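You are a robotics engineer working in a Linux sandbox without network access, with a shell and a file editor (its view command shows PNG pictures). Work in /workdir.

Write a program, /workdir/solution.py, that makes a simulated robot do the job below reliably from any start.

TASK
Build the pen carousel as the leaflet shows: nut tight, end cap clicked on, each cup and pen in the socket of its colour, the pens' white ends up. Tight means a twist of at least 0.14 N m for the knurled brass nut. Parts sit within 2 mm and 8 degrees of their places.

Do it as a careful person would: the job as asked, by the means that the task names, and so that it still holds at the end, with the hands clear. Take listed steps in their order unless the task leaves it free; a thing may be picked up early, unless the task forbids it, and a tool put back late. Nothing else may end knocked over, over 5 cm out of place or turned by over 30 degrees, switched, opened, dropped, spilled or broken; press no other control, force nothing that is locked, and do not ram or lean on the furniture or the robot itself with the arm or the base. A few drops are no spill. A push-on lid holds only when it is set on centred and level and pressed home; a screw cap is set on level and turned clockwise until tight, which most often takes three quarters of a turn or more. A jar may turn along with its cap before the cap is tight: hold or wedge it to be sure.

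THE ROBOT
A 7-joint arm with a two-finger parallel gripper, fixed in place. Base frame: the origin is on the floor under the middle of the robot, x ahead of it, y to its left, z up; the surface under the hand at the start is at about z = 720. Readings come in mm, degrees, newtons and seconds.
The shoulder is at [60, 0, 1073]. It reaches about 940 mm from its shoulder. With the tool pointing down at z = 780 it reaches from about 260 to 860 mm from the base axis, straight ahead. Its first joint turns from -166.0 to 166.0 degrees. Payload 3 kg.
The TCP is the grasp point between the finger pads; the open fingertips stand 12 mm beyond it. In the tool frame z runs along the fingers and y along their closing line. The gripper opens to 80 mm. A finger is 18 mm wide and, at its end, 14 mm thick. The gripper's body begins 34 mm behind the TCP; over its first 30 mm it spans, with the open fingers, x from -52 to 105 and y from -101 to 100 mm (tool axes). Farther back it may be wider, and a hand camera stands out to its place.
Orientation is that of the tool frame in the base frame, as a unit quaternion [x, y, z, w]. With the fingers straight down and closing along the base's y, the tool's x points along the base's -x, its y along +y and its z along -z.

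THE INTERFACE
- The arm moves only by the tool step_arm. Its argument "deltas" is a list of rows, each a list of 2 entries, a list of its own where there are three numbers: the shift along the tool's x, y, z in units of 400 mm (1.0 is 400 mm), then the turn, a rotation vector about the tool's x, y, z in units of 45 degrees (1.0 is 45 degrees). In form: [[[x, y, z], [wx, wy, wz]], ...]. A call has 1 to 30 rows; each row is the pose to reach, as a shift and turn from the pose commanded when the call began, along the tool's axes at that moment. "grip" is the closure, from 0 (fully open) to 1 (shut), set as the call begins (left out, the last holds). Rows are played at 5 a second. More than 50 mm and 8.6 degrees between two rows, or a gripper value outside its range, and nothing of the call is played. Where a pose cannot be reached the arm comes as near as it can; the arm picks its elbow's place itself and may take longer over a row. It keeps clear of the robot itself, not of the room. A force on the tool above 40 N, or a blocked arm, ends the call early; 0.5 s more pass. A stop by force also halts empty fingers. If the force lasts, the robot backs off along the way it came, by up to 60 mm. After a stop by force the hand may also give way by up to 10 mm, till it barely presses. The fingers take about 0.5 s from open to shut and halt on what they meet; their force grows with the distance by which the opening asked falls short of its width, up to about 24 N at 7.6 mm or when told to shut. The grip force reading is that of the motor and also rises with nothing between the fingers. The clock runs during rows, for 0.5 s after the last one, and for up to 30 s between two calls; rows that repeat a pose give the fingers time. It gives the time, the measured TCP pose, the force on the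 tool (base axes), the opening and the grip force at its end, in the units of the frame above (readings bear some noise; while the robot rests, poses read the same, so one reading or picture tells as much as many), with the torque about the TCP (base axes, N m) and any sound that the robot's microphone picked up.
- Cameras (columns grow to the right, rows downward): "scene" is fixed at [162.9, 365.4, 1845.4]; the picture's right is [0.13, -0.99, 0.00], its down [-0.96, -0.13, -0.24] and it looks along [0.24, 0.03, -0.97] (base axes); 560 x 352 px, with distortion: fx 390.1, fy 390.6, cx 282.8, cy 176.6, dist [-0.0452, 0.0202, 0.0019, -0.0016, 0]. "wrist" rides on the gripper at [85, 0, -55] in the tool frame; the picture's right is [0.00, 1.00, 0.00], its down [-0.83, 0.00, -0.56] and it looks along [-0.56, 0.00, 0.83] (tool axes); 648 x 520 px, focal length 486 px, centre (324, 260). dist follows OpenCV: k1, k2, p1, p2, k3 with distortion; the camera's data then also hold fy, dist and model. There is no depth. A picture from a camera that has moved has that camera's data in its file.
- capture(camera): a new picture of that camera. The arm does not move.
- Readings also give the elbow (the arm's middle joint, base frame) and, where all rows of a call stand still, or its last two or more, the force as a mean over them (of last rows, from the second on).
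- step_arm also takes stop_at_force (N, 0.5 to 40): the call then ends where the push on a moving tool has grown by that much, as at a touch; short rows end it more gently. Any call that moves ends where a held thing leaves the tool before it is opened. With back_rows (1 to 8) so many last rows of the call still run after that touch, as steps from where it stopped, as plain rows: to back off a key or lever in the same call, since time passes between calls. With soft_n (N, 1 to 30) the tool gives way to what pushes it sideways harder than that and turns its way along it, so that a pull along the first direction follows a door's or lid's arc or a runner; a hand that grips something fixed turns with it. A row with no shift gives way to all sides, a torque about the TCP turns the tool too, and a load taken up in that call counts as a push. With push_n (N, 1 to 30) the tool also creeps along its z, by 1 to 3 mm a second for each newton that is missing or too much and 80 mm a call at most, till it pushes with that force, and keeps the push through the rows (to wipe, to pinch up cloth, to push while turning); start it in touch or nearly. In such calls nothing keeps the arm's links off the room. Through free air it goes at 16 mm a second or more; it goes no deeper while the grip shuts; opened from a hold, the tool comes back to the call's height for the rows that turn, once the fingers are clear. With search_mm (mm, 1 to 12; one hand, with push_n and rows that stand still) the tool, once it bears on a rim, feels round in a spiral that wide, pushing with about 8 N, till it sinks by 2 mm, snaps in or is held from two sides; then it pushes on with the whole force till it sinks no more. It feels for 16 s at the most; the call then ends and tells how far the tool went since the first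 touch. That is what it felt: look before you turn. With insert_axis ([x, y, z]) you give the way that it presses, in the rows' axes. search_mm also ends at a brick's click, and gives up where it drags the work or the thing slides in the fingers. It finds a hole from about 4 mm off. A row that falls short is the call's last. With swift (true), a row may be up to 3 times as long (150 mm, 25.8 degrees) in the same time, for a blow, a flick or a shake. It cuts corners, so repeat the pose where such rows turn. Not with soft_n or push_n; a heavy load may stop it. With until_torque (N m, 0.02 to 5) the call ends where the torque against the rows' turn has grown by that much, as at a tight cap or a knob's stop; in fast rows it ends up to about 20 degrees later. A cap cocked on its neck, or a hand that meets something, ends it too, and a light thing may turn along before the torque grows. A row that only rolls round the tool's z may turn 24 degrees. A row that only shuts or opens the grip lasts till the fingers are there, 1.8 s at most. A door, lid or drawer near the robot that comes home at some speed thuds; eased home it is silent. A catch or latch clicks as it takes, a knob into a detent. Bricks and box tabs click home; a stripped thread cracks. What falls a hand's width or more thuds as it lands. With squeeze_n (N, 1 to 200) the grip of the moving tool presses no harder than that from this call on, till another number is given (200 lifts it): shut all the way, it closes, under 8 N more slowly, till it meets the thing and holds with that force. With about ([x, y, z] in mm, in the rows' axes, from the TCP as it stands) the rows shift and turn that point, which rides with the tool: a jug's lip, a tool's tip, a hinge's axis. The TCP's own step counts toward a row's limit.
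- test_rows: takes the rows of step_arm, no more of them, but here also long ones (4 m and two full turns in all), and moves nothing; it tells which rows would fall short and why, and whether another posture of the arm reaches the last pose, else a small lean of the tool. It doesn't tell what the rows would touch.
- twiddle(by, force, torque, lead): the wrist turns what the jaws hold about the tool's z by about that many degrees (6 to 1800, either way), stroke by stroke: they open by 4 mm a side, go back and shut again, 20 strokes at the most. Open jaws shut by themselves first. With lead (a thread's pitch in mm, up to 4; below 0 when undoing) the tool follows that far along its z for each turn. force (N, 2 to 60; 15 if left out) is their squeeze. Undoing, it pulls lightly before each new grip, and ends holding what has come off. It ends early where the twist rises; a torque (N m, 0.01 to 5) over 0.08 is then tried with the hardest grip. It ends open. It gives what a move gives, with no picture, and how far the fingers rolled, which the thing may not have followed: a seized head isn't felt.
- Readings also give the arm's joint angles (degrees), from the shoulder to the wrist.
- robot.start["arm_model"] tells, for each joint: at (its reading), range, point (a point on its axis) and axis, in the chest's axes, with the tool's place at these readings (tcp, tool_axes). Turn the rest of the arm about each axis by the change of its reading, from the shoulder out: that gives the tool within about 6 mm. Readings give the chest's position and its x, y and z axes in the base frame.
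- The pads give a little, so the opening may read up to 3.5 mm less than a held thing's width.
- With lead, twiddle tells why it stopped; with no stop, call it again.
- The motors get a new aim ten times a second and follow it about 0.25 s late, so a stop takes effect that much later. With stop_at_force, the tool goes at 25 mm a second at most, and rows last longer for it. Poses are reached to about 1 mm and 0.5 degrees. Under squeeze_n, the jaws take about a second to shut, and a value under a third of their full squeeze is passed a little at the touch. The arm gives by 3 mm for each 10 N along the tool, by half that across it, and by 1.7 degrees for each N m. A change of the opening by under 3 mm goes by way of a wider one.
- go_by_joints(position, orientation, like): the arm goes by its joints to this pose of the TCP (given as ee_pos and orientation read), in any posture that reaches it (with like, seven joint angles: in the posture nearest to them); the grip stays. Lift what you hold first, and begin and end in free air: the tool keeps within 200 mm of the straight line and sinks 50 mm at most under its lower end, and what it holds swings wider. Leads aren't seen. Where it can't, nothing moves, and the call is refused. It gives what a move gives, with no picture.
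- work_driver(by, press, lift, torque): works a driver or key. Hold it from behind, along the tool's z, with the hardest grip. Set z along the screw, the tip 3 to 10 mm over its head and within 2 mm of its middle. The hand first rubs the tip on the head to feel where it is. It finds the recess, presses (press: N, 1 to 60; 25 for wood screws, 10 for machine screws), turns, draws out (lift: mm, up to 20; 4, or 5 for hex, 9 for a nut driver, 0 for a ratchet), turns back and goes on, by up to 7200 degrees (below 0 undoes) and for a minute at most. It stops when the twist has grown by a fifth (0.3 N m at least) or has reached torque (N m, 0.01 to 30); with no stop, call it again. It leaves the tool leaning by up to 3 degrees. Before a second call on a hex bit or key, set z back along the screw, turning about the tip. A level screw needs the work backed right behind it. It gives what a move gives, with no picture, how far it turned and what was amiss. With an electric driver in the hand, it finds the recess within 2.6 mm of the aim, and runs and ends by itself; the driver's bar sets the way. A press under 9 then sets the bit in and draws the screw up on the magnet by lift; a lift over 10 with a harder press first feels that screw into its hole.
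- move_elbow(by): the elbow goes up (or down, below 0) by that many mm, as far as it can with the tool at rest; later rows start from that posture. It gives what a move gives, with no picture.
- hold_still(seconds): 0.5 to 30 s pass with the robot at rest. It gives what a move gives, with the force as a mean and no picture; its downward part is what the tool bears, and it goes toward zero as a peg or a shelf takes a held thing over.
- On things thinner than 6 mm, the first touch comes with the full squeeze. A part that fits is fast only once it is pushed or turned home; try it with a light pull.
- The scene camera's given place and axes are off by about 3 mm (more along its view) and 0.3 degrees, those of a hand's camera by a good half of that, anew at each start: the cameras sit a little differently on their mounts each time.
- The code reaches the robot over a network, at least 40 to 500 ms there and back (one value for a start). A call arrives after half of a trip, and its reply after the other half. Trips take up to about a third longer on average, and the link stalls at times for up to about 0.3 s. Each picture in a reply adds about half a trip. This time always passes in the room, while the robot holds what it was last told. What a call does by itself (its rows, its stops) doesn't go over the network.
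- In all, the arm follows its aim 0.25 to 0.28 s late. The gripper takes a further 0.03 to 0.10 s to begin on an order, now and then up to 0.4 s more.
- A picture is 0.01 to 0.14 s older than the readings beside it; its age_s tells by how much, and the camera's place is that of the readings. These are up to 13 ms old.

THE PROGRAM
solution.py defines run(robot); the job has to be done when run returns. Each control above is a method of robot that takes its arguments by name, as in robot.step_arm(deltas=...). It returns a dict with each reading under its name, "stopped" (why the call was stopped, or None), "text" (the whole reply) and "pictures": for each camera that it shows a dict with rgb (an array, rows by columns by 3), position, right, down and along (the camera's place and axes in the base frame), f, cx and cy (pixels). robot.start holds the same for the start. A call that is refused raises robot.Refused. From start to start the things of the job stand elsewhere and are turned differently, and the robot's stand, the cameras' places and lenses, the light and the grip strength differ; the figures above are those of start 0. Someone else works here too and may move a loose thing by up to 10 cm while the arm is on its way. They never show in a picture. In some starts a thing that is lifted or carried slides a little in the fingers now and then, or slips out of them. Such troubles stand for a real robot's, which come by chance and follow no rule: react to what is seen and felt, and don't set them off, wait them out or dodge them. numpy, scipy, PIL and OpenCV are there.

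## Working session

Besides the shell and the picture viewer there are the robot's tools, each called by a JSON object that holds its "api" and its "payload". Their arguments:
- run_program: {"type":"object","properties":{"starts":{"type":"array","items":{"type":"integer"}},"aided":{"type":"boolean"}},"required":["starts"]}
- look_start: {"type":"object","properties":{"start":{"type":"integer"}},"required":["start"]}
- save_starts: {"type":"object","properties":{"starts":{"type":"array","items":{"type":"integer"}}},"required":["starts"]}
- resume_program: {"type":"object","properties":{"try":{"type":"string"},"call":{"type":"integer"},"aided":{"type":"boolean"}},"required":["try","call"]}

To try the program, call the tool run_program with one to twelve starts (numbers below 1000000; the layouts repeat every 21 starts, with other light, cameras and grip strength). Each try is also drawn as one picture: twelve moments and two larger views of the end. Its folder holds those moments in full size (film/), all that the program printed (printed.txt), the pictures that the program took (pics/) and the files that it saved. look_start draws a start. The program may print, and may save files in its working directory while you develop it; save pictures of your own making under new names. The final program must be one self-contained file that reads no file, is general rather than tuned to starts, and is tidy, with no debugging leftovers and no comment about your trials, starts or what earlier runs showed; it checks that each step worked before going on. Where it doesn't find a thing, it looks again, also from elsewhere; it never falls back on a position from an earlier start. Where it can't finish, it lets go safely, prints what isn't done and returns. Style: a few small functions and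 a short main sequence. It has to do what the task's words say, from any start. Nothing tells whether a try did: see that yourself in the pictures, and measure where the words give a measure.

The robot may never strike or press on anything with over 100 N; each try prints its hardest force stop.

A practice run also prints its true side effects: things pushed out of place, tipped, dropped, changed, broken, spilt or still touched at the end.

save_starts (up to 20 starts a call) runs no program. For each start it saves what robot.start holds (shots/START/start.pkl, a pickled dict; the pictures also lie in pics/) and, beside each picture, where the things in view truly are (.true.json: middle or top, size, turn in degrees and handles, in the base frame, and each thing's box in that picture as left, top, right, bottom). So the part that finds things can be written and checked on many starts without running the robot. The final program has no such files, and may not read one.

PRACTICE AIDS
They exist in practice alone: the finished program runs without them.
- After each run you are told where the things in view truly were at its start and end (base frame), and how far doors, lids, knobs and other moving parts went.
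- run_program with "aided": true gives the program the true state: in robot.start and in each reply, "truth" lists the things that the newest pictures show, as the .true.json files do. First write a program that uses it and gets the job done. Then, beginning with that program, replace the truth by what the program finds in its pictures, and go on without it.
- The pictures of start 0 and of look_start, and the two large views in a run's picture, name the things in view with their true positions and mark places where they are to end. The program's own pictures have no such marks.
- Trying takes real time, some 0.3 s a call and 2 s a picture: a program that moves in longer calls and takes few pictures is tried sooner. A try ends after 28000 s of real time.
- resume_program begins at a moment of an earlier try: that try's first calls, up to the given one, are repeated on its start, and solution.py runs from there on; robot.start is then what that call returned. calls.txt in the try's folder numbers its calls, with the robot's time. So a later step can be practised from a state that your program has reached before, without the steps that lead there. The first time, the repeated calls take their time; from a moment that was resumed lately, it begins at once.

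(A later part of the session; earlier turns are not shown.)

```bash
cd /workdir && wc src/*.py && cat src/a_kit.py src/c_arm.py
```

```text
  222  1158  9055 src/a_kit.py
  475  3080 23806 src/b_vision.py
  216  1236 10222 src/c_arm.py
  326  1884 16422 src/d_bench.py
  433  2336 20418 src/e_job.py
   68   551  4725 src/z_dev.py
 1740 10245 84648 total
"""Builds the pen carousel: finds the parts with the wrist camera and fits them in the leaflet's order.

Lengths are in mm and angles in degrees. A pose is a 4 x 4 matrix in the base frame; a part's
origin is the middle of its underside, and its z runs up its axis.
"""
import itertools
import re
from dataclasses import dataclass, field
from functools import cached_property

import cv2
import numpy as np
from scipy import ndimage
from scipy.optimize import least_squares, linear_sum_assignment
from scipy.spatial.transform import Rotation

TABLE = 720.0
SHOULDER = np.array([60.0, 0.0, 1073.0])
X, Y, Z = np.eye(3)
COLOURS = ("red", "orange", "yellow", "green", "blue", "purple")  # anticlockwise on the turntable


# ---------------------------------------------------------------- geometry

def pose(position=(0, 0, 0), turn=(0, 0, 0)):
    """The pose with this position and rotation vector, or a stack of them."""
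    rotation = Rotation.from_rotvec(np.asarray(turn, float), degrees=True).as_matrix()
    m = np.zeros(rotation.shape[:-2] + (4, 4))
    m[..., :3, :3], m[..., :3, 3], m[..., 3, 3] = rotation, position, 1
    return m


def apply(m, points):
    return np.asarray(points, float) @ m[:3, :3].T + m[:3, 3]


def heading(angle):
    return np.array([np.cos(np.radians(angle)), np.sin(np.radians(angle)), 0.0])


def angle_of(vector):
    return np.degrees(np.arctan2(vector[1], vector[0]))


def lean_of(direction):
    return np.degrees(np.arctan2(np.hypot(*direction[:2]), direction[2]))


def wrap(angle):
    return (angle + 180) % 360 - 180


def raised(m, by):
    return pose(by * Z) @ m


def sixfold(distance, *sizes):
    return [(*(distance * heading(60 * k))[:2], *sizes) for k in range(6)]


# ---------------------------------------------------------------- the kit

@dataclass
class Shape:
    """What a kind of part looks like, in its own frame."""
    body: list                                  # stacked cylinders: radius, bottom, top
    rims: list                                  # circular edges on the axis: height, radius
    marks: list                                 # coloured annuli: tint, height, inner and outer radius
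    skin: str                                   # its tint from any side
    walls: list = field(default_factory=list)   # cylinders whose sides show: radius, bottom, top
    lines: list = field(default_factory=list)   # further circular edges: x, y, height, radius
    hexes: list = field(default_factory=list)   # hexagonal edges: height, half width across flats
    bosses: list = field(default_factory=list)  # cylinders that show only in outline: x, y, radius, bottom, top
    reversible: bool = False                    # fits either way up
    width: float = 0.0                          # between the fingers
    hold: float = 0.0                           # height of the TCP above the underside when gripped
    ledge: float = 0.0                          # height of the surface under the fingertips then
    mouth: float = 0.0                          # height above the table at which it meets its place
    seat: float = 0.0                           # height of the underside above the table when fitted

    @property
    def radius(self):
        return max(r for r, _, _ in self.body)

    @property
    def height(self):
        return max(top for _, _, top in self.body)

    @property
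    def flat(self):
        """Too wide to come to rest on its side. Such a part's turn about its axis is measured, too."""
        return self.radius > 40


def underside(radius):
    return [(0, 0, 0, radius)]


SHAPES = {
    "turntable": Shape(
        [(97.7, 0, 6), (11, 6, 68)], [(6, 97.7)], [("pale", 6, 0, 96), ("vivid", 13, 50, 90)], "pale",
        lines=[(0, 0, 68, 4.35)], bosses=sixfold(70, 25.35, 6, 13.8) + sixfold(33, 9.5, 6, 11.8),
        width=22, hold=69, mouth=128, seat=24),
    "foot": Shape(
        [(70, 0, 8), (4, 8, 128)], [(8, 70)], [("dark", 10, 0, 67)], "dark", walls=[(4, 30, 124)]),
    "ring": Shape(
        [(44, 0, 6), (17, 6, 16)], [(6, 44)], [("pale", 6, 0, 43)], "pale",
        lines=sixfold(33, 6, 6.6), hexes=[(16, 11.3)], width=35, ledge=6, mouth=92, seat=76),
    "bearing": Shape(
        [(22, 0, 10)], [(10, 22), (10.3, 17.9), (10.3, 9)], [("grey", 10, 6, 21), ("dark", 10, 10, 17)], "grey",
        walls=[(22, 1, 9)], reversible=True, width=44, mouth=128, seat=14),
    "cup": Shape(
        [(22, 0, 42)], [(42, 22), (42, 20)], [("own", 42, 20, 22), ("own", 38, 0, 21)], "own",
        walls=[(22, 2, 40)], lines=underside(22), width=44, hold=40, mouth=38, seat=30),
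    "nut": Shape(
        [(13.7, 0, 14)], [(14, 13.7), (13.3, 4.35)], [("brass", 14, 6, 13)], "brass",
        walls=[(13.7, 1, 13)], lines=underside(13.6), reversible=True, width=27.5, mouth=128, seat=102.5),
    "collar": Shape(
        [(15, 0, 9)], [(8.5, 15), (8.2, 4.35)], [("grey", 9, 6, 14), ("wood", 5, 19, 23)], "grey",
        walls=[(15, 1, 8)], lines=[(0, 0, 0.4, 15)], reversible=True, width=30, mouth=128, seat=92),
    "sleeve": Shape(
        [(17, 0, 46)], [(45.5, 17), (45.5, 13.1)], [("wood", 46, 14, 16), ("wood", 20, 0, 16)], "light wood",
        walls=[(17, 2, 44)], lines=underside(17), reversible=True, width=34, hold=46, mouth=92, seat=30),
    "cap": Shape(
        [(9, 0, 14), (4, 14, 19)], [(15.3, 8.1)], [("dark", 15, 0, 7), ("wood", 12, 14, 19)], "dark",
        walls=[(9, 1, 13)], lines=underside(9), width=18, hold=15, mouth=128, seat=118),
    "pen": Shape(
        [(6, 0, 133.4), (4.3, 133.4, 135)], [(133.4, 5.8)], [("pale", 133, 0, 4), ("not pale", 133, 8, 11)], "own",
        walls=[(6, 10, 120)], lines=underside(6) + [(0, 0, 126, 6)], width=12, hold=128, mouth=82, seat=30),
}
BLOCK_HEIGHT = 37.0
PEN_IN_BLOCK = 8.0      # height of a pen's tip above the table
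LEAFLET_WIDTH = 420.0

TINTS = {               # hue, saturation, and brightness relative to the table's
    "red": ((-15, 11), (0.35, 1), (0.15, 9)),
    "orange": ((11, 31), (0.6, 1), (0.2, 9)),
    "yellow": ((35, 65), (0.5, 1), (0.2, 9)),
    "green": ((85, 165), (0.25, 1), (0.1, 9)),
    "blue": ((200, 245), (0.3, 1), (0.1, 9)),
    "purple": ((252, 305), (0.25, 1), (0.1, 9)),
    "brass": ((33, 66), (0.17, 1), (0.3, 9)),
    "wood": ((12, 42), (0.17, 0.66), (0.15, 9)),
    "light wood": ((12, 45), (0.12, 0.55), (1.25, 9)),
    "vivid": ((-20, 340), (0.35, 1), (0.1, 9)),
    "grey": ((-20, 340), (0, 0.22), (0, 9)),
    "dark": ((-20, 340), (0, 0.27), (0, 0.95)),
    "pale": ((-20, 340), (0, 0.22), (0.95, 9)),
}
WOOD = np.array([1.0, 0.775, 0.59])     # the table's colour in white light
PEN_HUES = dict(zip(COLOURS, (3, 21, 54, 132, -141, -108)))     # counted round the table's colour, which pens mirror


@dataclass(eq=False)
class Part:
    kind: str
    colour: str = ""
    pose: np.ndarray = None
    fitted: bool = False

    @property
    def name(self):
        return f"{self.colour} {self.kind}".strip()

    @property
    def shape(self):
        return SHAPES[self.kind]

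    @property
    def place(self):
        return self.pose[:3, 3]

    @property
    def axis(self):
        return self.pose[:3, 2]

    @property
    def middle(self):
        return self.place + self.shape.height / 2 * self.axis

    @property
    def upright(self):
        return lean_of(self.axis) < 9

    @property
    def standing(self):
        return self.upright and abs(self.place[2] - self.rest) < 3

    @property
    def top(self):
        return max(column[4] for column in self.columns())

    @property
    def rest(self):
        """Height of the underside while the part stands where it belongs."""
        return TABLE + (self.shape.seat if self.fitted else PEN_IN_BLOCK * (self.kind == "pen"))

    def tint(self, name):
        return self.colour if name == "own" else name

    def columns(self):
        """The part as upright cylinders: x, y, radius, bottom, top."""
        columns = []
        for radius, bottom, top in self.shape.body:
            if abs(self.axis[2]) > 0.999:
                heights = sorted(self.place[2] + self.axis[2] * np.array([bottom, top]))
                columns.append((*(self.place + (bottom + top) / 2 * self.axis)[:2], radius, *heights))
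                continue
            count = int((top - bottom) / radius) + 1
            half = radius * np.hypot(*self.axis[:2]) + (top - bottom) / count / 2 * abs(self.axis[2])
            for along in np.linspace(bottom, top, 2 * count + 1)[1::2]:
                x, y, z = self.place + along * self.axis
                columns.append((x, y, radius * (1.1 - 0.1 * abs(self.axis[2])), z - half, z + half))
        return columns

    def sockets(self):
        return [(*apply(self.pose, (x, y, 0))[:2], radius, self.place[2] + bottom, self.place[2] + top)
                for x, y, radius, bottom, top in self.shape.bosses]

    def lay(self, middle, axis):
        """Gives the part this middle and axis, with its y level."""
        self.pose = pose(middle, angle_of(axis) * Z) @ pose(turn=lean_of(axis) * Y) @ pose(-self.shape.height / 2 * Z)


# ---------------------------------------------------------------- the hand among the things

FINGERS_DOWN = pose(turn=180 * Y)
FINGERTIP = 12.3        # beyond the TCP
PALM = 34.0             # behind the TCP
STRETCHES = (195.0, 708.0)      # from the shoulder to the wrist
ROLLS = (-100.0, 205.0)
HAND = np.vstack([box_points(box, 7.0) for box in (
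    ((-23, -103, -75), (23, 103, -PALM)), ((-27, -103, -115), (27, 103, -75)),      # body
    ((-53, -17, -80), (-27, 17, -42)),                                              # box on its side
    ((76, -14, -82), (108, 14, -48)), ((27, -6, -98), (55, 6, -78)), ((55, -6, -88), (76, 6, -68)),  # camera
    ((-36, -91, -150), (36, -30, -110)))]                                           # cuff
    + [45 * heading(angle) - z * Z for angle in range(0, 360, 10) for z in range(106, 200, 10)])


def tool_pose(position, yaw, tilt=0.0):
    """Fingers down. Yaw 0 has the camera on the -x side; a positive tilt lifts the camera's side."""
    return pose(position, yaw * Z) @ pose(turn=tilt * Y) @ FINGERS_DOWN


def azimuth(position):
    return angle_of(position - SHOULDER)


def roll_of(tool):
    """The wrist's turn: 0 with the camera toward the robot."""
    return wrap(angle_of(tool[:, 1]) - 90 - azimuth(tool[:3, 3]) - 45) + 45


def wrist_of(tool):
    axis = tool[:3, 2]
    flange = tool[:3, 3] - 210 * axis
    inward = SHOULDER - flange - axis * ((SHOULDER - flange) @ axis)
    return flange + 88 * inward / np.linalg.norm(inward)


def stretch(tool):
    return np.linalg.norm(wrist_of(tool) - SHOULDER)


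def path(start, end):
    """Poses from start to end, a row apart and eased at both ends, that turn the wrist the way its range allows."""
    ends = []
    for tool in (start, end):
        yaw = azimuth(tool[:3, 3]) + roll_of(tool)
        lean = Rotation.from_matrix((pose(turn=-yaw * Z) @ tool @ FINGERS_DOWN)[:3, :3]).as_rotvec(degrees=True)
        ends.append(np.r_[tool[:3, 3], yaw, lean])
    change = ends[1] - ends[0]
    row = np.arange(int(max(np.linalg.norm(change[:3]) / 40, np.linalg.norm(change[3:]) / 8) + 2.7))
    pace = np.minimum(1, np.minimum((row + 1) / 2, (len(row) - row - 0.5) / 2.5))
    least = min(350, *(np.hypot(*(e[:2] - SHOULDER[:2])) for e in ends))
    poses = []
    for state in ends[0] + np.outer(pace.cumsum() / pace.sum(), change):
        out = state[:2] - SHOULDER[:2]
        state[:2] += out * max(0, least / np.hypot(*out) - 1)
        poses.append(pose(state[:3], state[3] * Z) @ pose(turn=state[4:]) @ FINGERS_DOWN)
    return poses


class Obstacles:
    """Upright cylinders, and convex solids given as a frame and the planes that bound them in it."""

    def __init__(self, columns, solids):
        self.columns, self.solids = np.array(columns).reshape(-1, 5), solids

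    def gap(self, points):
        """The least distance of the points from anything, if they come straight down to their places."""
        low, high = points.min(0) - 40, points.max(0) + 40
        x, y, radius, _, top = self.columns.T
        near = (x + radius > low[0]) & (x - radius < high[0]) & (y + radius > low[1]) & (y - radius < high[1])
        x, y, radius, _, top = self.columns[near & (top > low[2])].T
        beside = np.hypot(points[:, :1] - x, points[:, 1:2] - y) - radius
        gaps = [np.maximum(beside, points[:, 2:] - top).min(initial=40)]
        for frame, planes in self.solids:
            local = apply(np.linalg.inv(frame), points)
            gaps.append((local @ planes[:, :3].T - planes[:, 3]).max(1).min())
        return min(gaps)

    def room(self, points):
        """The same, with the table counted in."""
        return min(self.gap(points), points[:, 2].min() - TABLE)

    def clearance(self, tool, opening):
        """The least gap that the hand, its fingers and the forearm leave."""
        hand = apply(tool, HAND)
        fingers = apply(tool, np.vstack([box_points(box, 6.0) for box in finger_boxes(opening)]))
        forearm = wrist_of(tool) + np.outer(np.linspace(0, 0.3, 8), SHOULDER - wrist_of(tool))
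        under_arm = np.vstack([forearm + 45 * heading(angle) - 60 * Z for angle in range(0, 360, 45)])
        return min(self.room(hand), self.gap(fingers), self.gap(under_arm))


def ranked(tools, obstacles, opening, lift=0.0, roll=0.0):
    """The tool poses in reach, best first, each with its clearance. They must also be in reach when lifted."""
    scored = []
    for tool in tools:
        near, *_, far = sorted(stretch(raised(tool, by)) for by in (0, lift / 2, lift))
        tilt = lean_of(-tool[:3, 2])
        if STRETCHES[0] < near and far < STRETCHES[1] and ROLLS[0] < roll_of(tool) < ROLLS[1] and tilt < 55:
            clearance = obstacles.clearance(tool, opening)
            cost = (-4 * min(clearance, 4) - min(clearance, 12) + 0.3 * tilt + 0.2 * max(0, far - 680, 220 - near)
                    + 0.01 * abs(roll_of(tool) - roll) + 0.05 * max(0, abs(roll_of(tool) - 45) - 120))
            scored.append((cost, clearance, tool))
    return [(clearance, tool) for _, clearance, tool in sorted(scored, key=lambda entry: entry[0])]


# ---------------------------------------------------------------- the arm

class Trouble(Exception):
    """A step didn't go as it should."""


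def turn_between(a, b):
    return Rotation.from_matrix(a[:3, :3].T @ b[:3, :3]).as_rotvec(degrees=True)


class Arm:
    """Moves the tool. Rows count from the commanded pose, the aim, which the readings only scatter round."""

    def __init__(self, robot):
        self.robot = robot
        self.bias, self.pairs = np.zeros(3), []
        self.clicked = False    # whether the last sound of a catch was that of its taking
        self.read(robot.start)
        self.optics = Optics(np.linalg.inv(camera_pose(robot.start["pictures"]["wrist"])) @ self.tool)

    @property
    def position(self):
        return self.tool[:3, 3]

    def read(self, reply, aim=None):
        """Takes in a reply. Without an aim, or far from it, the measured pose becomes the aim."""
        self.tool = pose(reply["ee_pos"] - self.bias, Rotation.from_quat(reply["orientation"]).as_rotvec(degrees=True))
        self.opening, self.elbow = reply["gripper_width"], np.array(reply["elbow"])
        self.aim = self.tool
        if aim is not None:
            error = self.position - aim[:3, 3]
            if np.linalg.norm(error) < 5 and np.linalg.norm(turn_between(aim, self.tool)) < 1:
                self.aim = pose(0.2 * np.clip(error, -1, 1)) @ aim
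        for sound in re.findall(r"\b(snap|click|pop)", str(reply.get("heard"))):
            self.clicked = sound != "pop"
        if "left the tool" in str(reply.get("stopped")):
            raise Trouble("it slipped out of the fingers")
        return reply

    def rows(self, poses):
        rows, last = [], np.zeros(3)
        for p in poses:
            turn = turn_between(self.aim, p)
            if np.linalg.norm(turn - last) > 180:
                turn -= 360 * turn / np.linalg.norm(turn)
            rows.append([(apply(np.linalg.inv(self.aim), p[:3, 3]) / 400).tolist(), (turn / 45).tolist()])
            last = turn
        return rows

    def step(self, poses, **options):
        reply, aim = self.robot.step_arm(deltas=self.rows(poses), **options), poses[-1]
        if "on the row's line" in str(reply["stopped"]):
            way = aim[:3, 3] - self.aim[:3, 3]
            aim = pose(way * (way @ (reply["ee_pos"] - self.bias - aim[:3, 3])) / (way @ way + 1e-9)) @ aim
        elif reply["stopped"] or "push_n" in options:
            aim = None
        return self.read(reply, aim)

    def reaches(self, poses):
        picked = poses[::-1][::len(poses) // 30 + 1][::-1]
        return not self.robot.test_rows(deltas=self.rows(picked)).get("would fall short")

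    def follow(self, poses, opening=None):
        """Moves through free air."""
        options = {} if opening is None else {"grip": float(np.clip(1 - opening / 80, 0, 1))}
        for first in range(0, len(poses), 21):
            reply = self.step(poses[first:first + 21], **options)
            if reply["stopped"]:
                raise Trouble(f"the arm was stopped: {reply['stopped']}")

    def move(self, tool, opening=None):
        self.follow(path(self.aim, tool), opening)

    def lift_elbow(self):
        """Brings an elbow that has wandered sideways back over the arm."""
        if abs((self.elbow - SHOULDER) @ heading(azimuth(wrist_of(self.tool)) + 90)) > 30:
            self.read(self.robot.move_elbow(by=150), self.aim)

    def rise_to(self, height):
        if height > self.aim[2, 3] + 0.5:
            self.move(raised(self.aim, height - self.aim[2, 3]))

    def feel(self, position, step, force):
        """Goes straight to a position in short rows. True if it got there without the push growing by that force."""
        way = position - self.aim[:3, 3]
        shares = np.linspace(0, 1, int(np.linalg.norm(way) / step) + 2)[1:]
        poses = [pose(way * share) @ self.aim for share in shares]
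        return not any(self.step(poses[first:first + 30], stop_at_force=force)["stopped"]
                       for first in range(0, len(poses), 30))

    def push(self, force, rows=2, **options):
        """Presses straight down."""
        return self.step([self.aim] * rows, push_n=force, insert_axis=(-self.aim[2, :3]).tolist(), **options)

    def grip(self, opening):
        self.follow([self.aim], opening)

    def look(self):
        view = View(self.robot.capture(camera="wrist")["pictures"]["wrist"], self.opening, self.optics)
        self.pairs.append((view.nominal, self.position + self.bias))
        return view

    def learn_bias(self):
        """Tells the constant error of the position readings from the camera's offset, by the pictures so far."""
        terms = np.vstack([np.c_[camera[:3, :3], np.eye(3)] for camera, _ in self.pairs] + [0.3 * np.eye(3, 6, 3)])
        gaps = np.concatenate([reading - camera[:3, 3] for camera, reading in self.pairs] + [np.zeros(3)])
        self.optics.to_tool[:3, 3], bias = np.linalg.lstsq(terms, gaps, rcond=None)[0].reshape(2, 3)
        self.tool, self.aim = (pose(self.bias - bias) @ tool for tool in (self.tool, self.aim))
        self.bias = bias
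```

```bash
cd /workdir && cat src/b_vision.py
```

```text
# ---------------------------------------------------------------- pictures

def finger_boxes(opening):
    """The fingers as boxes in the tool frame: lowest and highest corner."""
    half = opening / 2
    one = [((-10, half, -5), (10, half + 15, 12.5)), ((-11, half + 8, -13), (11, half + 21, -5)),
           ((-11, half + 11, -34), (11, half + 27, -13))]
    return one + [((a[0], -b[1], a[2]), (b[0], -a[1], b[2])) for a, b in one]


def box_points(box, step=1000.0):
    """Points on a box's surface, its corners among them."""
    axes = [np.linspace(a, b, int(np.ceil((b - a) / step)) + 1) for a, b in zip(*box)]
    grid = np.stack(np.meshgrid(*axes), -1).reshape(-1, 3)
    return grid[((grid == box[0]) | (grid == box[1])).any(1)]


def unobstructed(points, eye, columns):
    """Which points the eye sees past these upright cylinders."""
    seen, ray = np.ones(len(points), bool), eye - points
    for x, y, radius, bottom, top in columns:
        enter, leave = np.sort([np.clip((z - points[:, 2]) / ray[:, 2], 0, 1) for z in (bottom + 0.2, top - 0.2)], 0)
        offset = points[:, :2] - (x, y)
        nearest = np.clip(-(offset * ray[:, :2]).sum(1) / (ray[:, :2] ** 2).sum(1), enter, leave)
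        seen &= (leave <= enter) | (np.linalg.norm(offset + nearest[:, None] * ray[:, :2], axis=1) > radius - 0.2)
    return seen


def to_hsv(rgb):
    hue, saturation, value = cv2.split(cv2.cvtColor(rgb.astype(np.float32), cv2.COLOR_RGB2HSV))
    return (hue + 20) % 360 - 20, saturation, value


def grain(image):
    """Edge direction per pixel as (cos 2a, sin 2a), fading to zero where there is no clear edge."""
    level = np.log(image + 25)
    gx, gy = (cv2.Sobel(level, cv2.CV_32F, dx, 1 - dx, scale=1 / 8) for dx in (1, 0))
    xx, yy, xy = (cv2.GaussianBlur((a * b).sum(2), (0, 0), 0.7) for a, b in ((gx, gx), (gy, gy), (gx, gy)))
    return np.dstack([xx - yy, 2 * xy]) / (xx + yy + 0.05 ** 2)[..., None]


def camera_pose(picture):
    axes = np.transpose([picture[axis] for axis in ("right", "down", "along")])
    return pose(picture["position"], Rotation.from_matrix(axes).as_rotvec(degrees=True))


class Optics:
    """What is learnt about the wrist camera: its colour cast and how it really sits on its mount."""

    def __init__(self, to_tool):
        self.to_tool = to_tool
        self.gains = np.ones(3)
        self.mount = np.zeros(6)

    def balance(self, views):
        pixels = np.vstack([view.raw[::4, ::4].reshape(-1, 3) for view in views])
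        hue, saturation, _ = (channel[0] for channel in to_hsv(pixels[None]))
        wood = pixels[(hue > 10) & (hue < 40) & (saturation > 0.28) & (saturation < 0.7)]
        self.gains = WOOD / np.median(wood / wood[:, :1], axis=0)


class View:
    """One picture of the wrist camera."""

    def __init__(self, picture, opening, optics):
        self.raw = np.asarray(picture["rgb"])
        self.lens = np.array([[picture["f"], 0, picture["cx"]], [0, picture["f"], picture["cy"]], [0, 0, 1]])
        self.nominal = camera_pose(picture)
        self.opening, self.optics = opening, optics
        self.tints, self.sighted = {}, {}

    @property
    def tool(self):
        return self.nominal @ self.optics.to_tool

    @property
    def camera(self):
        return self.nominal @ pose(self.optics.mount[:3], self.optics.mount[3:])

    def project(self, points):
        q = apply(np.linalg.inv(self.camera), points) @ self.lens.T
        return q[..., :2] / np.maximum(q[..., 2:], 1)

    @cached_property
    def image(self):
        burnt = self.raw.max(2, keepdims=True) > 250
        return cv2.GaussianBlur((self.raw * np.where(burnt, 1, self.optics.gains)).astype(np.float32), (0, 0), 0.7)

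    @cached_property
    def paleness(self):
        return self.image.min(2)

    @cached_property
    def grain(self):
        return grain(self.image)

    @cached_property
    def clear(self):
        """The pixels that the fingers leave free."""
        mask = np.pad(np.ones(np.subtract(self.raw.shape[:2], 2), np.uint8), 1)
        for box in finger_boxes(self.opening):
            mask[self.silhouette(apply(self.tool, box_points(box)))] = 0
        return cv2.erode(mask, np.ones((7, 7), np.uint8)).astype(np.float32)

    @cached_property
    def hsv(self):
        hue, saturation, value = to_hsv(self.image)
        wood = (hue > 15) & (hue < 36) & (saturation > 0.25) & (saturation < 0.6)
        return hue, saturation, value / np.median(value[wood] if wood.mean() > 0.02 else value)

    def tint(self, name):
        if name.startswith("not "):
            return self.clear - self.tint(name[4:])
        if name not in self.tints:
            inside = [(channel >= low) & (channel <= high) for channel, (low, high) in zip(self.hsv, TINTS[name])]
            self.tints[name] = np.all(inside, axis=0)
        return self.tints[name] * self.clear

    def sample(self, layer, pixels):
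        values = cv2.remap(layer, pixels.astype(np.float32).reshape(-1, *pixels.shape[-2:]), None, cv2.INTER_LINEAR)
        return values.reshape(pixels.shape[:-1] + layer.shape[2:])

    def silhouette(self, points):
        """The pixels that the convex hull of the points covers."""
        hull = cv2.convexHull(np.clip(self.project(points), -9999, 9999).astype(np.int32))
        return cv2.fillConvexPoly(np.zeros(self.raw.shape[:2], np.uint8), hull, 1) > 0

    def shows(self, points, columns=()):
        """Which points are in the picture and hidden neither by a finger nor by an upright cylinder."""
        in_picture = self.sample(self.clear, self.project(points)) > 0.9
        return in_picture & unobstructed(points, self.camera[:3, 3], columns)

    def everywhere(self, parts):
        """The sightings of parts of one kind anywhere in the picture."""
        new = [part for part in parts if part not in self.sighted]
        if new:
            eye, along = self.camera[:3, 3], self.camera[:3, 2]
            drop = eye[2] - TABLE
            self.sighted.update(sightings(self, new, eye - along * drop / along[2], 0.8 * drop))
        return self.sighted

    def flatten(self, layer, z, corner, size, cell=1.0):
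        """A layer of the picture laid onto a level grid at height z."""
        plane = np.array([[cell, 0, corner[0]], [0, cell, corner[1]], [0, 0, z], [0, 0, 1]])
        warp = self.lens @ np.linalg.inv(self.camera)[:3] @ plane
        return cv2.warpPerspective(layer, warp, size, flags=cv2.INTER_LINEAR | cv2.WARP_INVERSE_MAP)


# ---------------------------------------------------------------- finding things

CELL = 1.5      # of the grids on which things are sought


def annulus(inner, outer):
    """An averaging kernel over an annulus, and the direction of each of its cells."""
    span = np.arange(-int(outer / CELL) - 1, int(outer / CELL) + 2)
    dx, dy = np.meshgrid(span, span)
    distance = np.hypot(dx, dy)
    weight = np.clip(outer / CELL + 0.5 - distance, 0, 1) * np.clip(distance - inner / CELL + 0.5, 0, 1)
    return (weight / weight.sum()).astype(np.float32), np.arctan2(dy, dx).astype(np.float32)


def roundness(view, z, radius, corner, size):
    """For each cell of a grid, how clearly a circle at this height shows round it."""
    fine = view.flatten(view.image, z, corner - CELL / 4, (2 * size, 2 * size), CELL / 2)
    cos, sin = cv2.split(cv2.resize(grain(fine), (size, size), interpolation=cv2.INTER_AREA))
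    weight, angle = annulus(radius - CELL / 2, radius + CELL / 2)
    return cv2.filter2D(cos, -1, weight * np.cos(2 * angle)) + cv2.filter2D(sin, -1, weight * np.sin(2 * angle))


def sightings(view, parts, centre, reach, count=8):
    """For parts of one kind, the places within reach of the centre that look most like each: score, x, y."""
    shape, base = parts[0].shape, parts[0].rest
    half = int((reach + shape.radius + 12) / CELL)
    corner, size = np.asarray(centre[:2]) - half * CELL, 2 * half + 1
    edges = np.mean([roundness(view, base + z, radius, corner, size) for z, radius in shape.rims], axis=0)
    edges = np.clip(edges, 0, 1) * cv2.circle(np.zeros_like(edges), (half, half), int(reach / CELL), 1, -1)
    found = {part: [] for part in parts}
    for part in parts:
        score = edges.copy()
        for tint, z, inner, outer in shape.marks:
            layer = view.flatten(view.tint(part.tint(tint)), base + z, corner, (size, size), CELL)
            share = cv2.filter2D(layer, -1, annulus(inner, outer)[0])
            score *= np.clip(share, 0, 1) ** (1 / len(shape.marks))
        for _ in range(count):
            _, best, _, cell = cv2.minMaxLoc(score)
            found[part].append((best, *(corner + CELL * np.array(cell))))
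            cv2.circle(score, cell, int(12 / CELL), 0, -1)
    return found


def mosaic(views, tint, corner, size, cell):
    """The share of the views in which each cell of the table's plane has this tint."""
    hits = sum(view.flatten(view.tint(tint), TABLE + 1, corner, (size, size), cell) for view in views)
    looks = sum(view.flatten(view.clear, TABLE + 1, corner, (size, size), cell) for view in views)
    return hits / np.maximum(looks, 0.5)


def find_leaflet(views, centre):
    """The pose of the leaflet's lower edge near the centre: x points away from its face, y along it."""
    cell, size = 3.0, 401
    corner = centre[:2] - cell * (size // 2)
    paper, wood = (mosaic(views, tint, corner, size, cell) for tint in ("pale", "wood"))
    length = int(LEAFLET_WIDTH / cell)
    best = (-1, None)
    for angle in angle_of(centre - SHOULDER) + np.arange(-75, 75, 1.5):
        spin = cv2.getRotationMatrix2D((size // 2, size // 2), angle, 1)
        p, w = (cv2.warpAffine(layer, spin, (size, size)) for layer in (paper, wood))
        ends = cv2.blur(w, (8, 10))
        score = (np.roll(cv2.blur(p, (3, length)), -2, 1) * np.roll(cv2.blur(w, (5, length)), 4, 1)
                 * np.roll(1 - cv2.blur(w, (25, length)), -13, 1)
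                 * (0.3 + np.roll(ends, (length // 2 + 8, -3), (0, 1)) + np.roll(ends, (-length // 2 - 8, -3), (0, 1))))
        _, value, _, at = cv2.minMaxLoc(score)
        if value > best[0]:
            best = (value, pose(centre, angle * Z) @ pose((*(cell * (np.array(at) - size // 2)), 0)))
    return best


# ---------------------------------------------------------------- measuring things

def circle(radius):
    """Points on a level circle, and its direction at each."""
    around = np.linspace(0, 2 * np.pi, int(16 + 1.2 * radius), endpoint=False)
    cos, sin = np.cos(around), np.sin(around)
    return radius * np.c_[cos, sin, 0 * cos], np.c_[-sin, cos, 0 * cos]


def outline(part, view):
    """Points on the part's edges as this view sees them, and the edges' directions, in the base frame."""
    shape, points, tangents = part.shape, [], []
    for x, y, z, radius in [(0, 0, z, radius) for z, radius in shape.rims] + shape.lines:
        ring, along = circle(radius)
        points.append(ring + (x, y, z))
        tangents.append(along)
    eye = apply(np.linalg.inv(part.pose), view.camera[:3, 3])
    for x, y, radius, bottom, top in shape.bosses:
        ring, along = circle(radius)
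        far = ring @ (eye - (x, y, 0)) < radius ** 2
        points.append(ring + (x, y, 0) + np.outer(np.where(far, top, bottom), Z))
        tangents.append(along)
    for radius, bottom, top in shape.walls:
        heights = np.linspace(bottom, top, int(5 + (top - bottom) / 4))
        spread = np.degrees(np.arccos(min(radius / np.hypot(*eye[:2]), 1)))
        for side in (-spread, spread):
            points.append(radius * heading(angle_of(eye) + side) + np.outer(heights, Z))
            tangents.append(np.tile(Z, (len(heights), 1)))
    for z, apothem in shape.hexes:
        for angle in range(0, 360, 60):
            along = heading(angle + 90)
            points.append(apothem * (heading(angle) + np.outer(np.linspace(-0.4, 0.4, 5), along)) + z * Z)
            tangents.append(np.tile(along, (5, 1)))
    return apply(part.pose, np.vstack(points)), np.vstack(tangents) @ part.pose[:3, :3].T


def visible_outline(parts, view, others):
    """The same for several parts, without what they, the others or the fingers hide."""
    points, tangents = [], []
    for part in parts:
        p, t = outline(part, view)
        blockers = [c for q in parts if q is not part for c in q.columns()]
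        blockers += [(x, y, r + 1.5, low - 1, high + 1) for q in others for x, y, r, low, high in q.columns()]
        seen = view.shows(p, blockers) & faces(part, p, view)
        if part.kind == "pen" and part.upright:
            seen &= p[:, 2] > TABLE + BLOCK_HEIGHT
        points.append(p[seen])
        tangents.append(t[seen])
    return np.vstack(points), np.vstack(tangents)


def faces(part, points, view):
    """Which points the part itself doesn't hide, however it is tilted."""
    inward = np.linalg.inv(part.pose)
    local, eye = apply(inward, points), apply(inward, view.camera[:3, 3])
    solids = [(0, 0, radius, bottom, top - 0.6) for radius, bottom, top in part.shape.body] + part.shape.bosses
    return unobstructed(local, eye, solids)


def normals(view, points, tangents):
    """Where the points lie in the picture, and the direction across their edges there."""
    pixels = view.project(points)
    along = view.project(points + 0.1 * tangents) - pixels
    along /= np.linalg.norm(along, axis=-1, keepdims=True) + 1e-9
    return pixels, along[..., ::-1] * (1, -1)


def match(view, points, tangents, layer):
    """How well the picture's edge runs along the given one at each point (-1 to 1)."""
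    pixels, across = normals(view, points, tangents)
    (dx, dy), (cos, sin) = np.moveaxis(across, -1, 0), np.moveaxis(view.sample(layer, pixels), -1, 0)
    return cos * (dx * dx - dy * dy) + sin * 2 * dx * dy


def agreement(views, parts, others=()):
    """How well the pictures show the parts' edges where they should be (-1 to 1)."""
    edges = [(view, *visible_outline(parts, view, others)) for view in views]
    matches = np.concatenate([match(view, p, t, view.grain) for view, p, t in edges if len(p)] + [[]])
    return matches.sum() / max(len(matches), 16)


def nearest_edges(view, layer, points, tangents, window):
    """The picture's edge beside each point, within a window of some pixels: place, normal, strength."""
    pixels, across = normals(view, points, tangents)
    steps = np.arange(-window - 1, window + 1.01, 0.25)
    profile = 0
    for shift in (-1, 0, 1):
        spots = pixels[:, None] + steps[:, None] * across[:, None] + shift * (across[:, ::-1] * (1, -1))[:, None]
        profile += np.atleast_3d(cv2.remap(layer, spots.astype(np.float32), None, cv2.INTER_CUBIC)) / 3
    slope = np.linalg.norm(profile[:, 4:] - profile[:, :-4], axis=2)
    before, here, after, steps = slope[:, :-2], slope[:, 1:-1], slope[:, 2:], steps[3:-3]
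    merit = ((here >= before) & (here > after)) * here * np.exp(-0.5 * (steps / window) ** 2)
    at = (np.arange(len(points)), merit.argmax(1))
    offset = steps[at[1]] + 0.125 * (before - after)[at] / np.minimum((before - 2 * here + after)[at], -1e-6)
    return pixels + np.clip(offset, -window, window)[:, None] * across, across, merit[at]


def shifted(frame, twist):
    """The motion, in the base frame, of a shift and turn along a frame's axes."""
    return frame @ pose(twist[..., :3], twist[..., 3:]) @ np.linalg.inv(frame)


def refine(views, parts, frame, spread, others=(), windows=(5, 3, 2, 1.5), mount_spread=(0,) * 6):
    """Moves the parts, as one body, till their edges lie on those in the pictures.

    The spreads say how far the body may be off along and about the frame's axes, and the camera on its mount.
    """
    optics = views[0].optics
    spread = np.r_[spread, mount_spread]
    free, change = spread > 0, np.zeros(12)
    first_poses, first_mount = [part.pose for part in parts], optics.mount
    for window in windows:
        undo, pairs = np.linalg.inv(shifted(frame, change[:6])), []
        for view in views:
            points, tangents = visible_outline(parts, view, others)
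            if len(points):
                layer = view.paleness if parts[0].shape.bosses else view.image
                pixels, across, strength = nearest_edges(view, layer, points, tangents, window)
                pairs.append((view, apply(undo, points), pixels, across * (strength > 4)[:, None]))

        def misfit(values):
            change[free] = values
            optics.mount, motion = first_mount + change[6:], shifted(frame, change[:6])
            gaps = [((view.project(apply(motion, points)) - pixels) * across).sum(1)
                    for view, points, pixels, across in pairs]
            gaps = np.concatenate(gaps + [[]]) / (window / 3)
            return np.r_[gaps / np.sqrt(1 + gaps ** 2), values / spread[free]]

        misfit(least_squares(misfit, change[free], x_scale=spread[free], max_nfev=8).x)
        for part, first in zip(parts, first_poses):
            part.pose = shifted(frame, change[:6]) @ first


def scan(views, parts, frame, ranges, others=(), blur=1.0):
    """Moves the parts, as one body, to the best of all shifts and turns along the frame's axes in the ranges."""
    motions = shifted(frame, np.stack(np.meshgrid(*ranges), -1).reshape(-1, 6))
    turns, scores, count = motions[:, :3, :3].swapaxes(1, 2), np.zeros(len(motions)), 0
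    for view in views:
        points, tangents = visible_outline(parts, view, others)
        if len(points):
            layer = cv2.GaussianBlur(view.grain, (0, 0), blur)
            scores += match(view, points @ turns + motions[:, None, :3, 3], tangents @ turns, layer).sum(1)
            count += len(points)
    for part in parts:
        part.pose = motions[scores.argmax()] @ part.pose
    return scores.max() / max(count, 16)


def socket_turn(views, turntable, others=()):
    """By how much the turntable's pose must turn for its coloured sockets to lie on those in the pictures."""
    angles, votes = np.arange(360.0), np.zeros(360)
    spots = [(70 + r * np.cos(a), r * np.sin(a), 13.5) for r in (15, 24) for a in np.arange(0, 6.28, 0.35)]
    points = np.vstack([apply(turntable.pose @ pose(turn=angle * Z), spots) for angle in angles])
    for view in views:
        seen, pixels = view.shows(points, [c for q in others for c in q.columns()]), view.project(points)
        for k, colour in enumerate(COLOURS):
            votes += np.roll((view.sample(view.tint(colour), pixels) * seen).reshape(360, -1).sum(1), -60 * k)
    return angles[votes.argmax()]


def pen_hue(views, pen, others):
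    """The hue of an upright pen's near side, to compare with PEN_HUES."""
    total = np.zeros(3)
    for view in views:
        front = pen.shape.radius * heading(angle_of(view.camera[:3, 3] - pen.place))
        points = pen.place + front + np.outer(np.linspace(0.28, 0.88, 20) * pen.shape.height, Z)
        seen = view.shows(points, [(x, y, r + 2, *ends) for q in others for x, y, r, *ends in q.columns()])
        if seen.sum() > 5:
            pixels = view.project(points[seen])
            colour = np.median(view.sample(view.image, pixels), axis=0)
            total += (colour / colour.sum() - WOOD / WOOD.sum()) * np.linalg.norm(pixels[0] - pixels[-1])
    red, green, blue = total
    return angle_of((red - (green + blue) / 2, 0.866 * (green - blue)))


# ---------------------------------------------------------------- finding what has fallen

ANYHOW = (5, 5, 5, 10, 10, 0)       # spreads of a thing that may lie at any angle, along its own axes


def clouds(views, tint, centre, reach, columns, cell=3.0):
    """Clouds of points near the centre that have the tint in most views, the largest first.

    The columns are things already known; where they have the tint themselves, they don't count.
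    """
    size, heights = int(2 * reach / cell), np.arange(TABLE + 4, TABLE + 170, cell)
    corner = np.asarray(centre[:2]) - reach
    hits, looks = np.zeros((2, len(heights), size, size), np.float32)
    for view in views:
        tinted, counted = view.tint(tint), view.clear.copy()
        for x, y, radius, bottom, top in columns:
            inside = view.silhouette(np.vstack([circle(radius + 2)[0] + (x, y, z) for z in (bottom - 1, top + 1)]))
            if tinted[inside].sum() > 0.3 * view.clear[inside].sum():
                counted[inside] = 0
        hits += [view.flatten(tinted * counted, z, corner, (size, size), cell) for z in heights]
        looks += [view.flatten(counted, z, corner, (size, size), cell) for z in heights]
    share = ndimage.uniform_filter(hits / (looks + 0.2 * len(views)), 3)
    layer, row, column = np.nonzero(share > 0.25)
    points, share = np.c_[corner + cell * np.c_[column, row], heights[layer]], share[layer, row, column]
    keep = np.ones(len(points), bool)
    for x, y, radius, _, top in columns:
        keep &= (np.hypot(*(points[:, :2] - (x, y)).T) > radius) | (points[:, 2] > top)
    solid = np.zeros(hits.shape, bool)
    solid[layer, row, column] = keep & (share > 0.7 * share[keep].max(initial=0))
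    labels = ndimage.label(ndimage.binary_dilation(solid, iterations=3))[0][layer, row, column]
    labels *= solid[layer, row, column]
    return sorted((points[labels == label] for label in set(labels) - {0}), key=len, reverse=True)


def attitudes(part, cloud):
    """The directions that the axis of a part in this cloud of points may have."""
    if part.kind == "pen":
        return np.linalg.svd(cloud - cloud.mean(0), full_matrices=False)[2][:1]
    leans = range(0, 91 if part.shape.reversible else 181, 30)
    return [np.sin(np.radians(lean)) * heading(angle) + np.cos(np.radians(lean)) * Z
            for lean in leans for angle in range(0, 360, (360, 45, 24, 15, 24, 45, 360)[lean // 30])]


def white_end_first(views, pen):
    """How much more a pen's colour shows near its tip than at its white end."""
    ends = apply(pen.pose, np.outer([3, 5, 7, 128, 130, 132], Z))
    return sum(view.sample(view.tint(pen.colour), view.project(ends)) @ [1, 1, 1, -1, -1, -1] for view in views)


def fit_to_cloud(views, part, cloud, others):
    """Gives the part the pose in which it best explains the cloud and the pictures' edges."""
    across, guesses = np.arange(-9, 9.1, 3), []
    centre = (np.percentile(cloud, 3, axis=0) + np.percentile(cloud, 97, axis=0)) / 2
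    for axis in attitudes(part, cloud):
        part.lay(centre, axis)
        score = scan(views, [part], pose(centre), (across, across, np.arange(-24, 13, 4), 0, 0, 0), others, 2.5)
        guesses.append((score, part.pose))
    fits = []
    for _, part.pose in sorted(guesses, key=lambda guess: -guess[0])[:5]:
        settle(views, part, others, (8, 5, 3))
        if part.kind == "pen":
            scan(views, [part], part.pose, (0, 0, np.arange(-30, 31), 0, 0, 0), others)
            part.lay(part.middle, part.axis * (1 if white_end_first(views, part) > 0 else -1))
        settle(views, part, others)
        fits.append((agreement(views, [part], others), part.pose))
    part.pose = max(fits, key=lambda fit: fit[0])[1]


def settle(views, part, others, windows=(5, 3, 2, 1.5)):
    """Measures a part that may lie at any angle. One that lies or stands on the table is put exactly so."""
    shape = part.shape
    spread = ANYHOW[:5] + (10 * shape.flat,)
    refine(views, [part], part.pose @ pose(shape.height / 2 * Z), spread, others, windows)
    (x, y, z), axis = part.middle, part.axis * (-1 if shape.reversible and part.axis[2] < 0 else 1)
    if lean_of(axis) < 6 and abs(z - shape.height / 2 - part.rest) < 3:
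        part.pose = pose((x, y, part.rest), angle_of(part.pose[:, 0]) * Z)
    elif abs(axis[2]) * shape.height < 5 and abs(z - shape.radius - TABLE) < 2.5:
        part.lay((x, y, TABLE + shape.radius), axis * (1, 1, 0))
    elif lean_of(axis) > 9 or part.axis[2] < 0:
        part.lay((x, y, z), axis)
```

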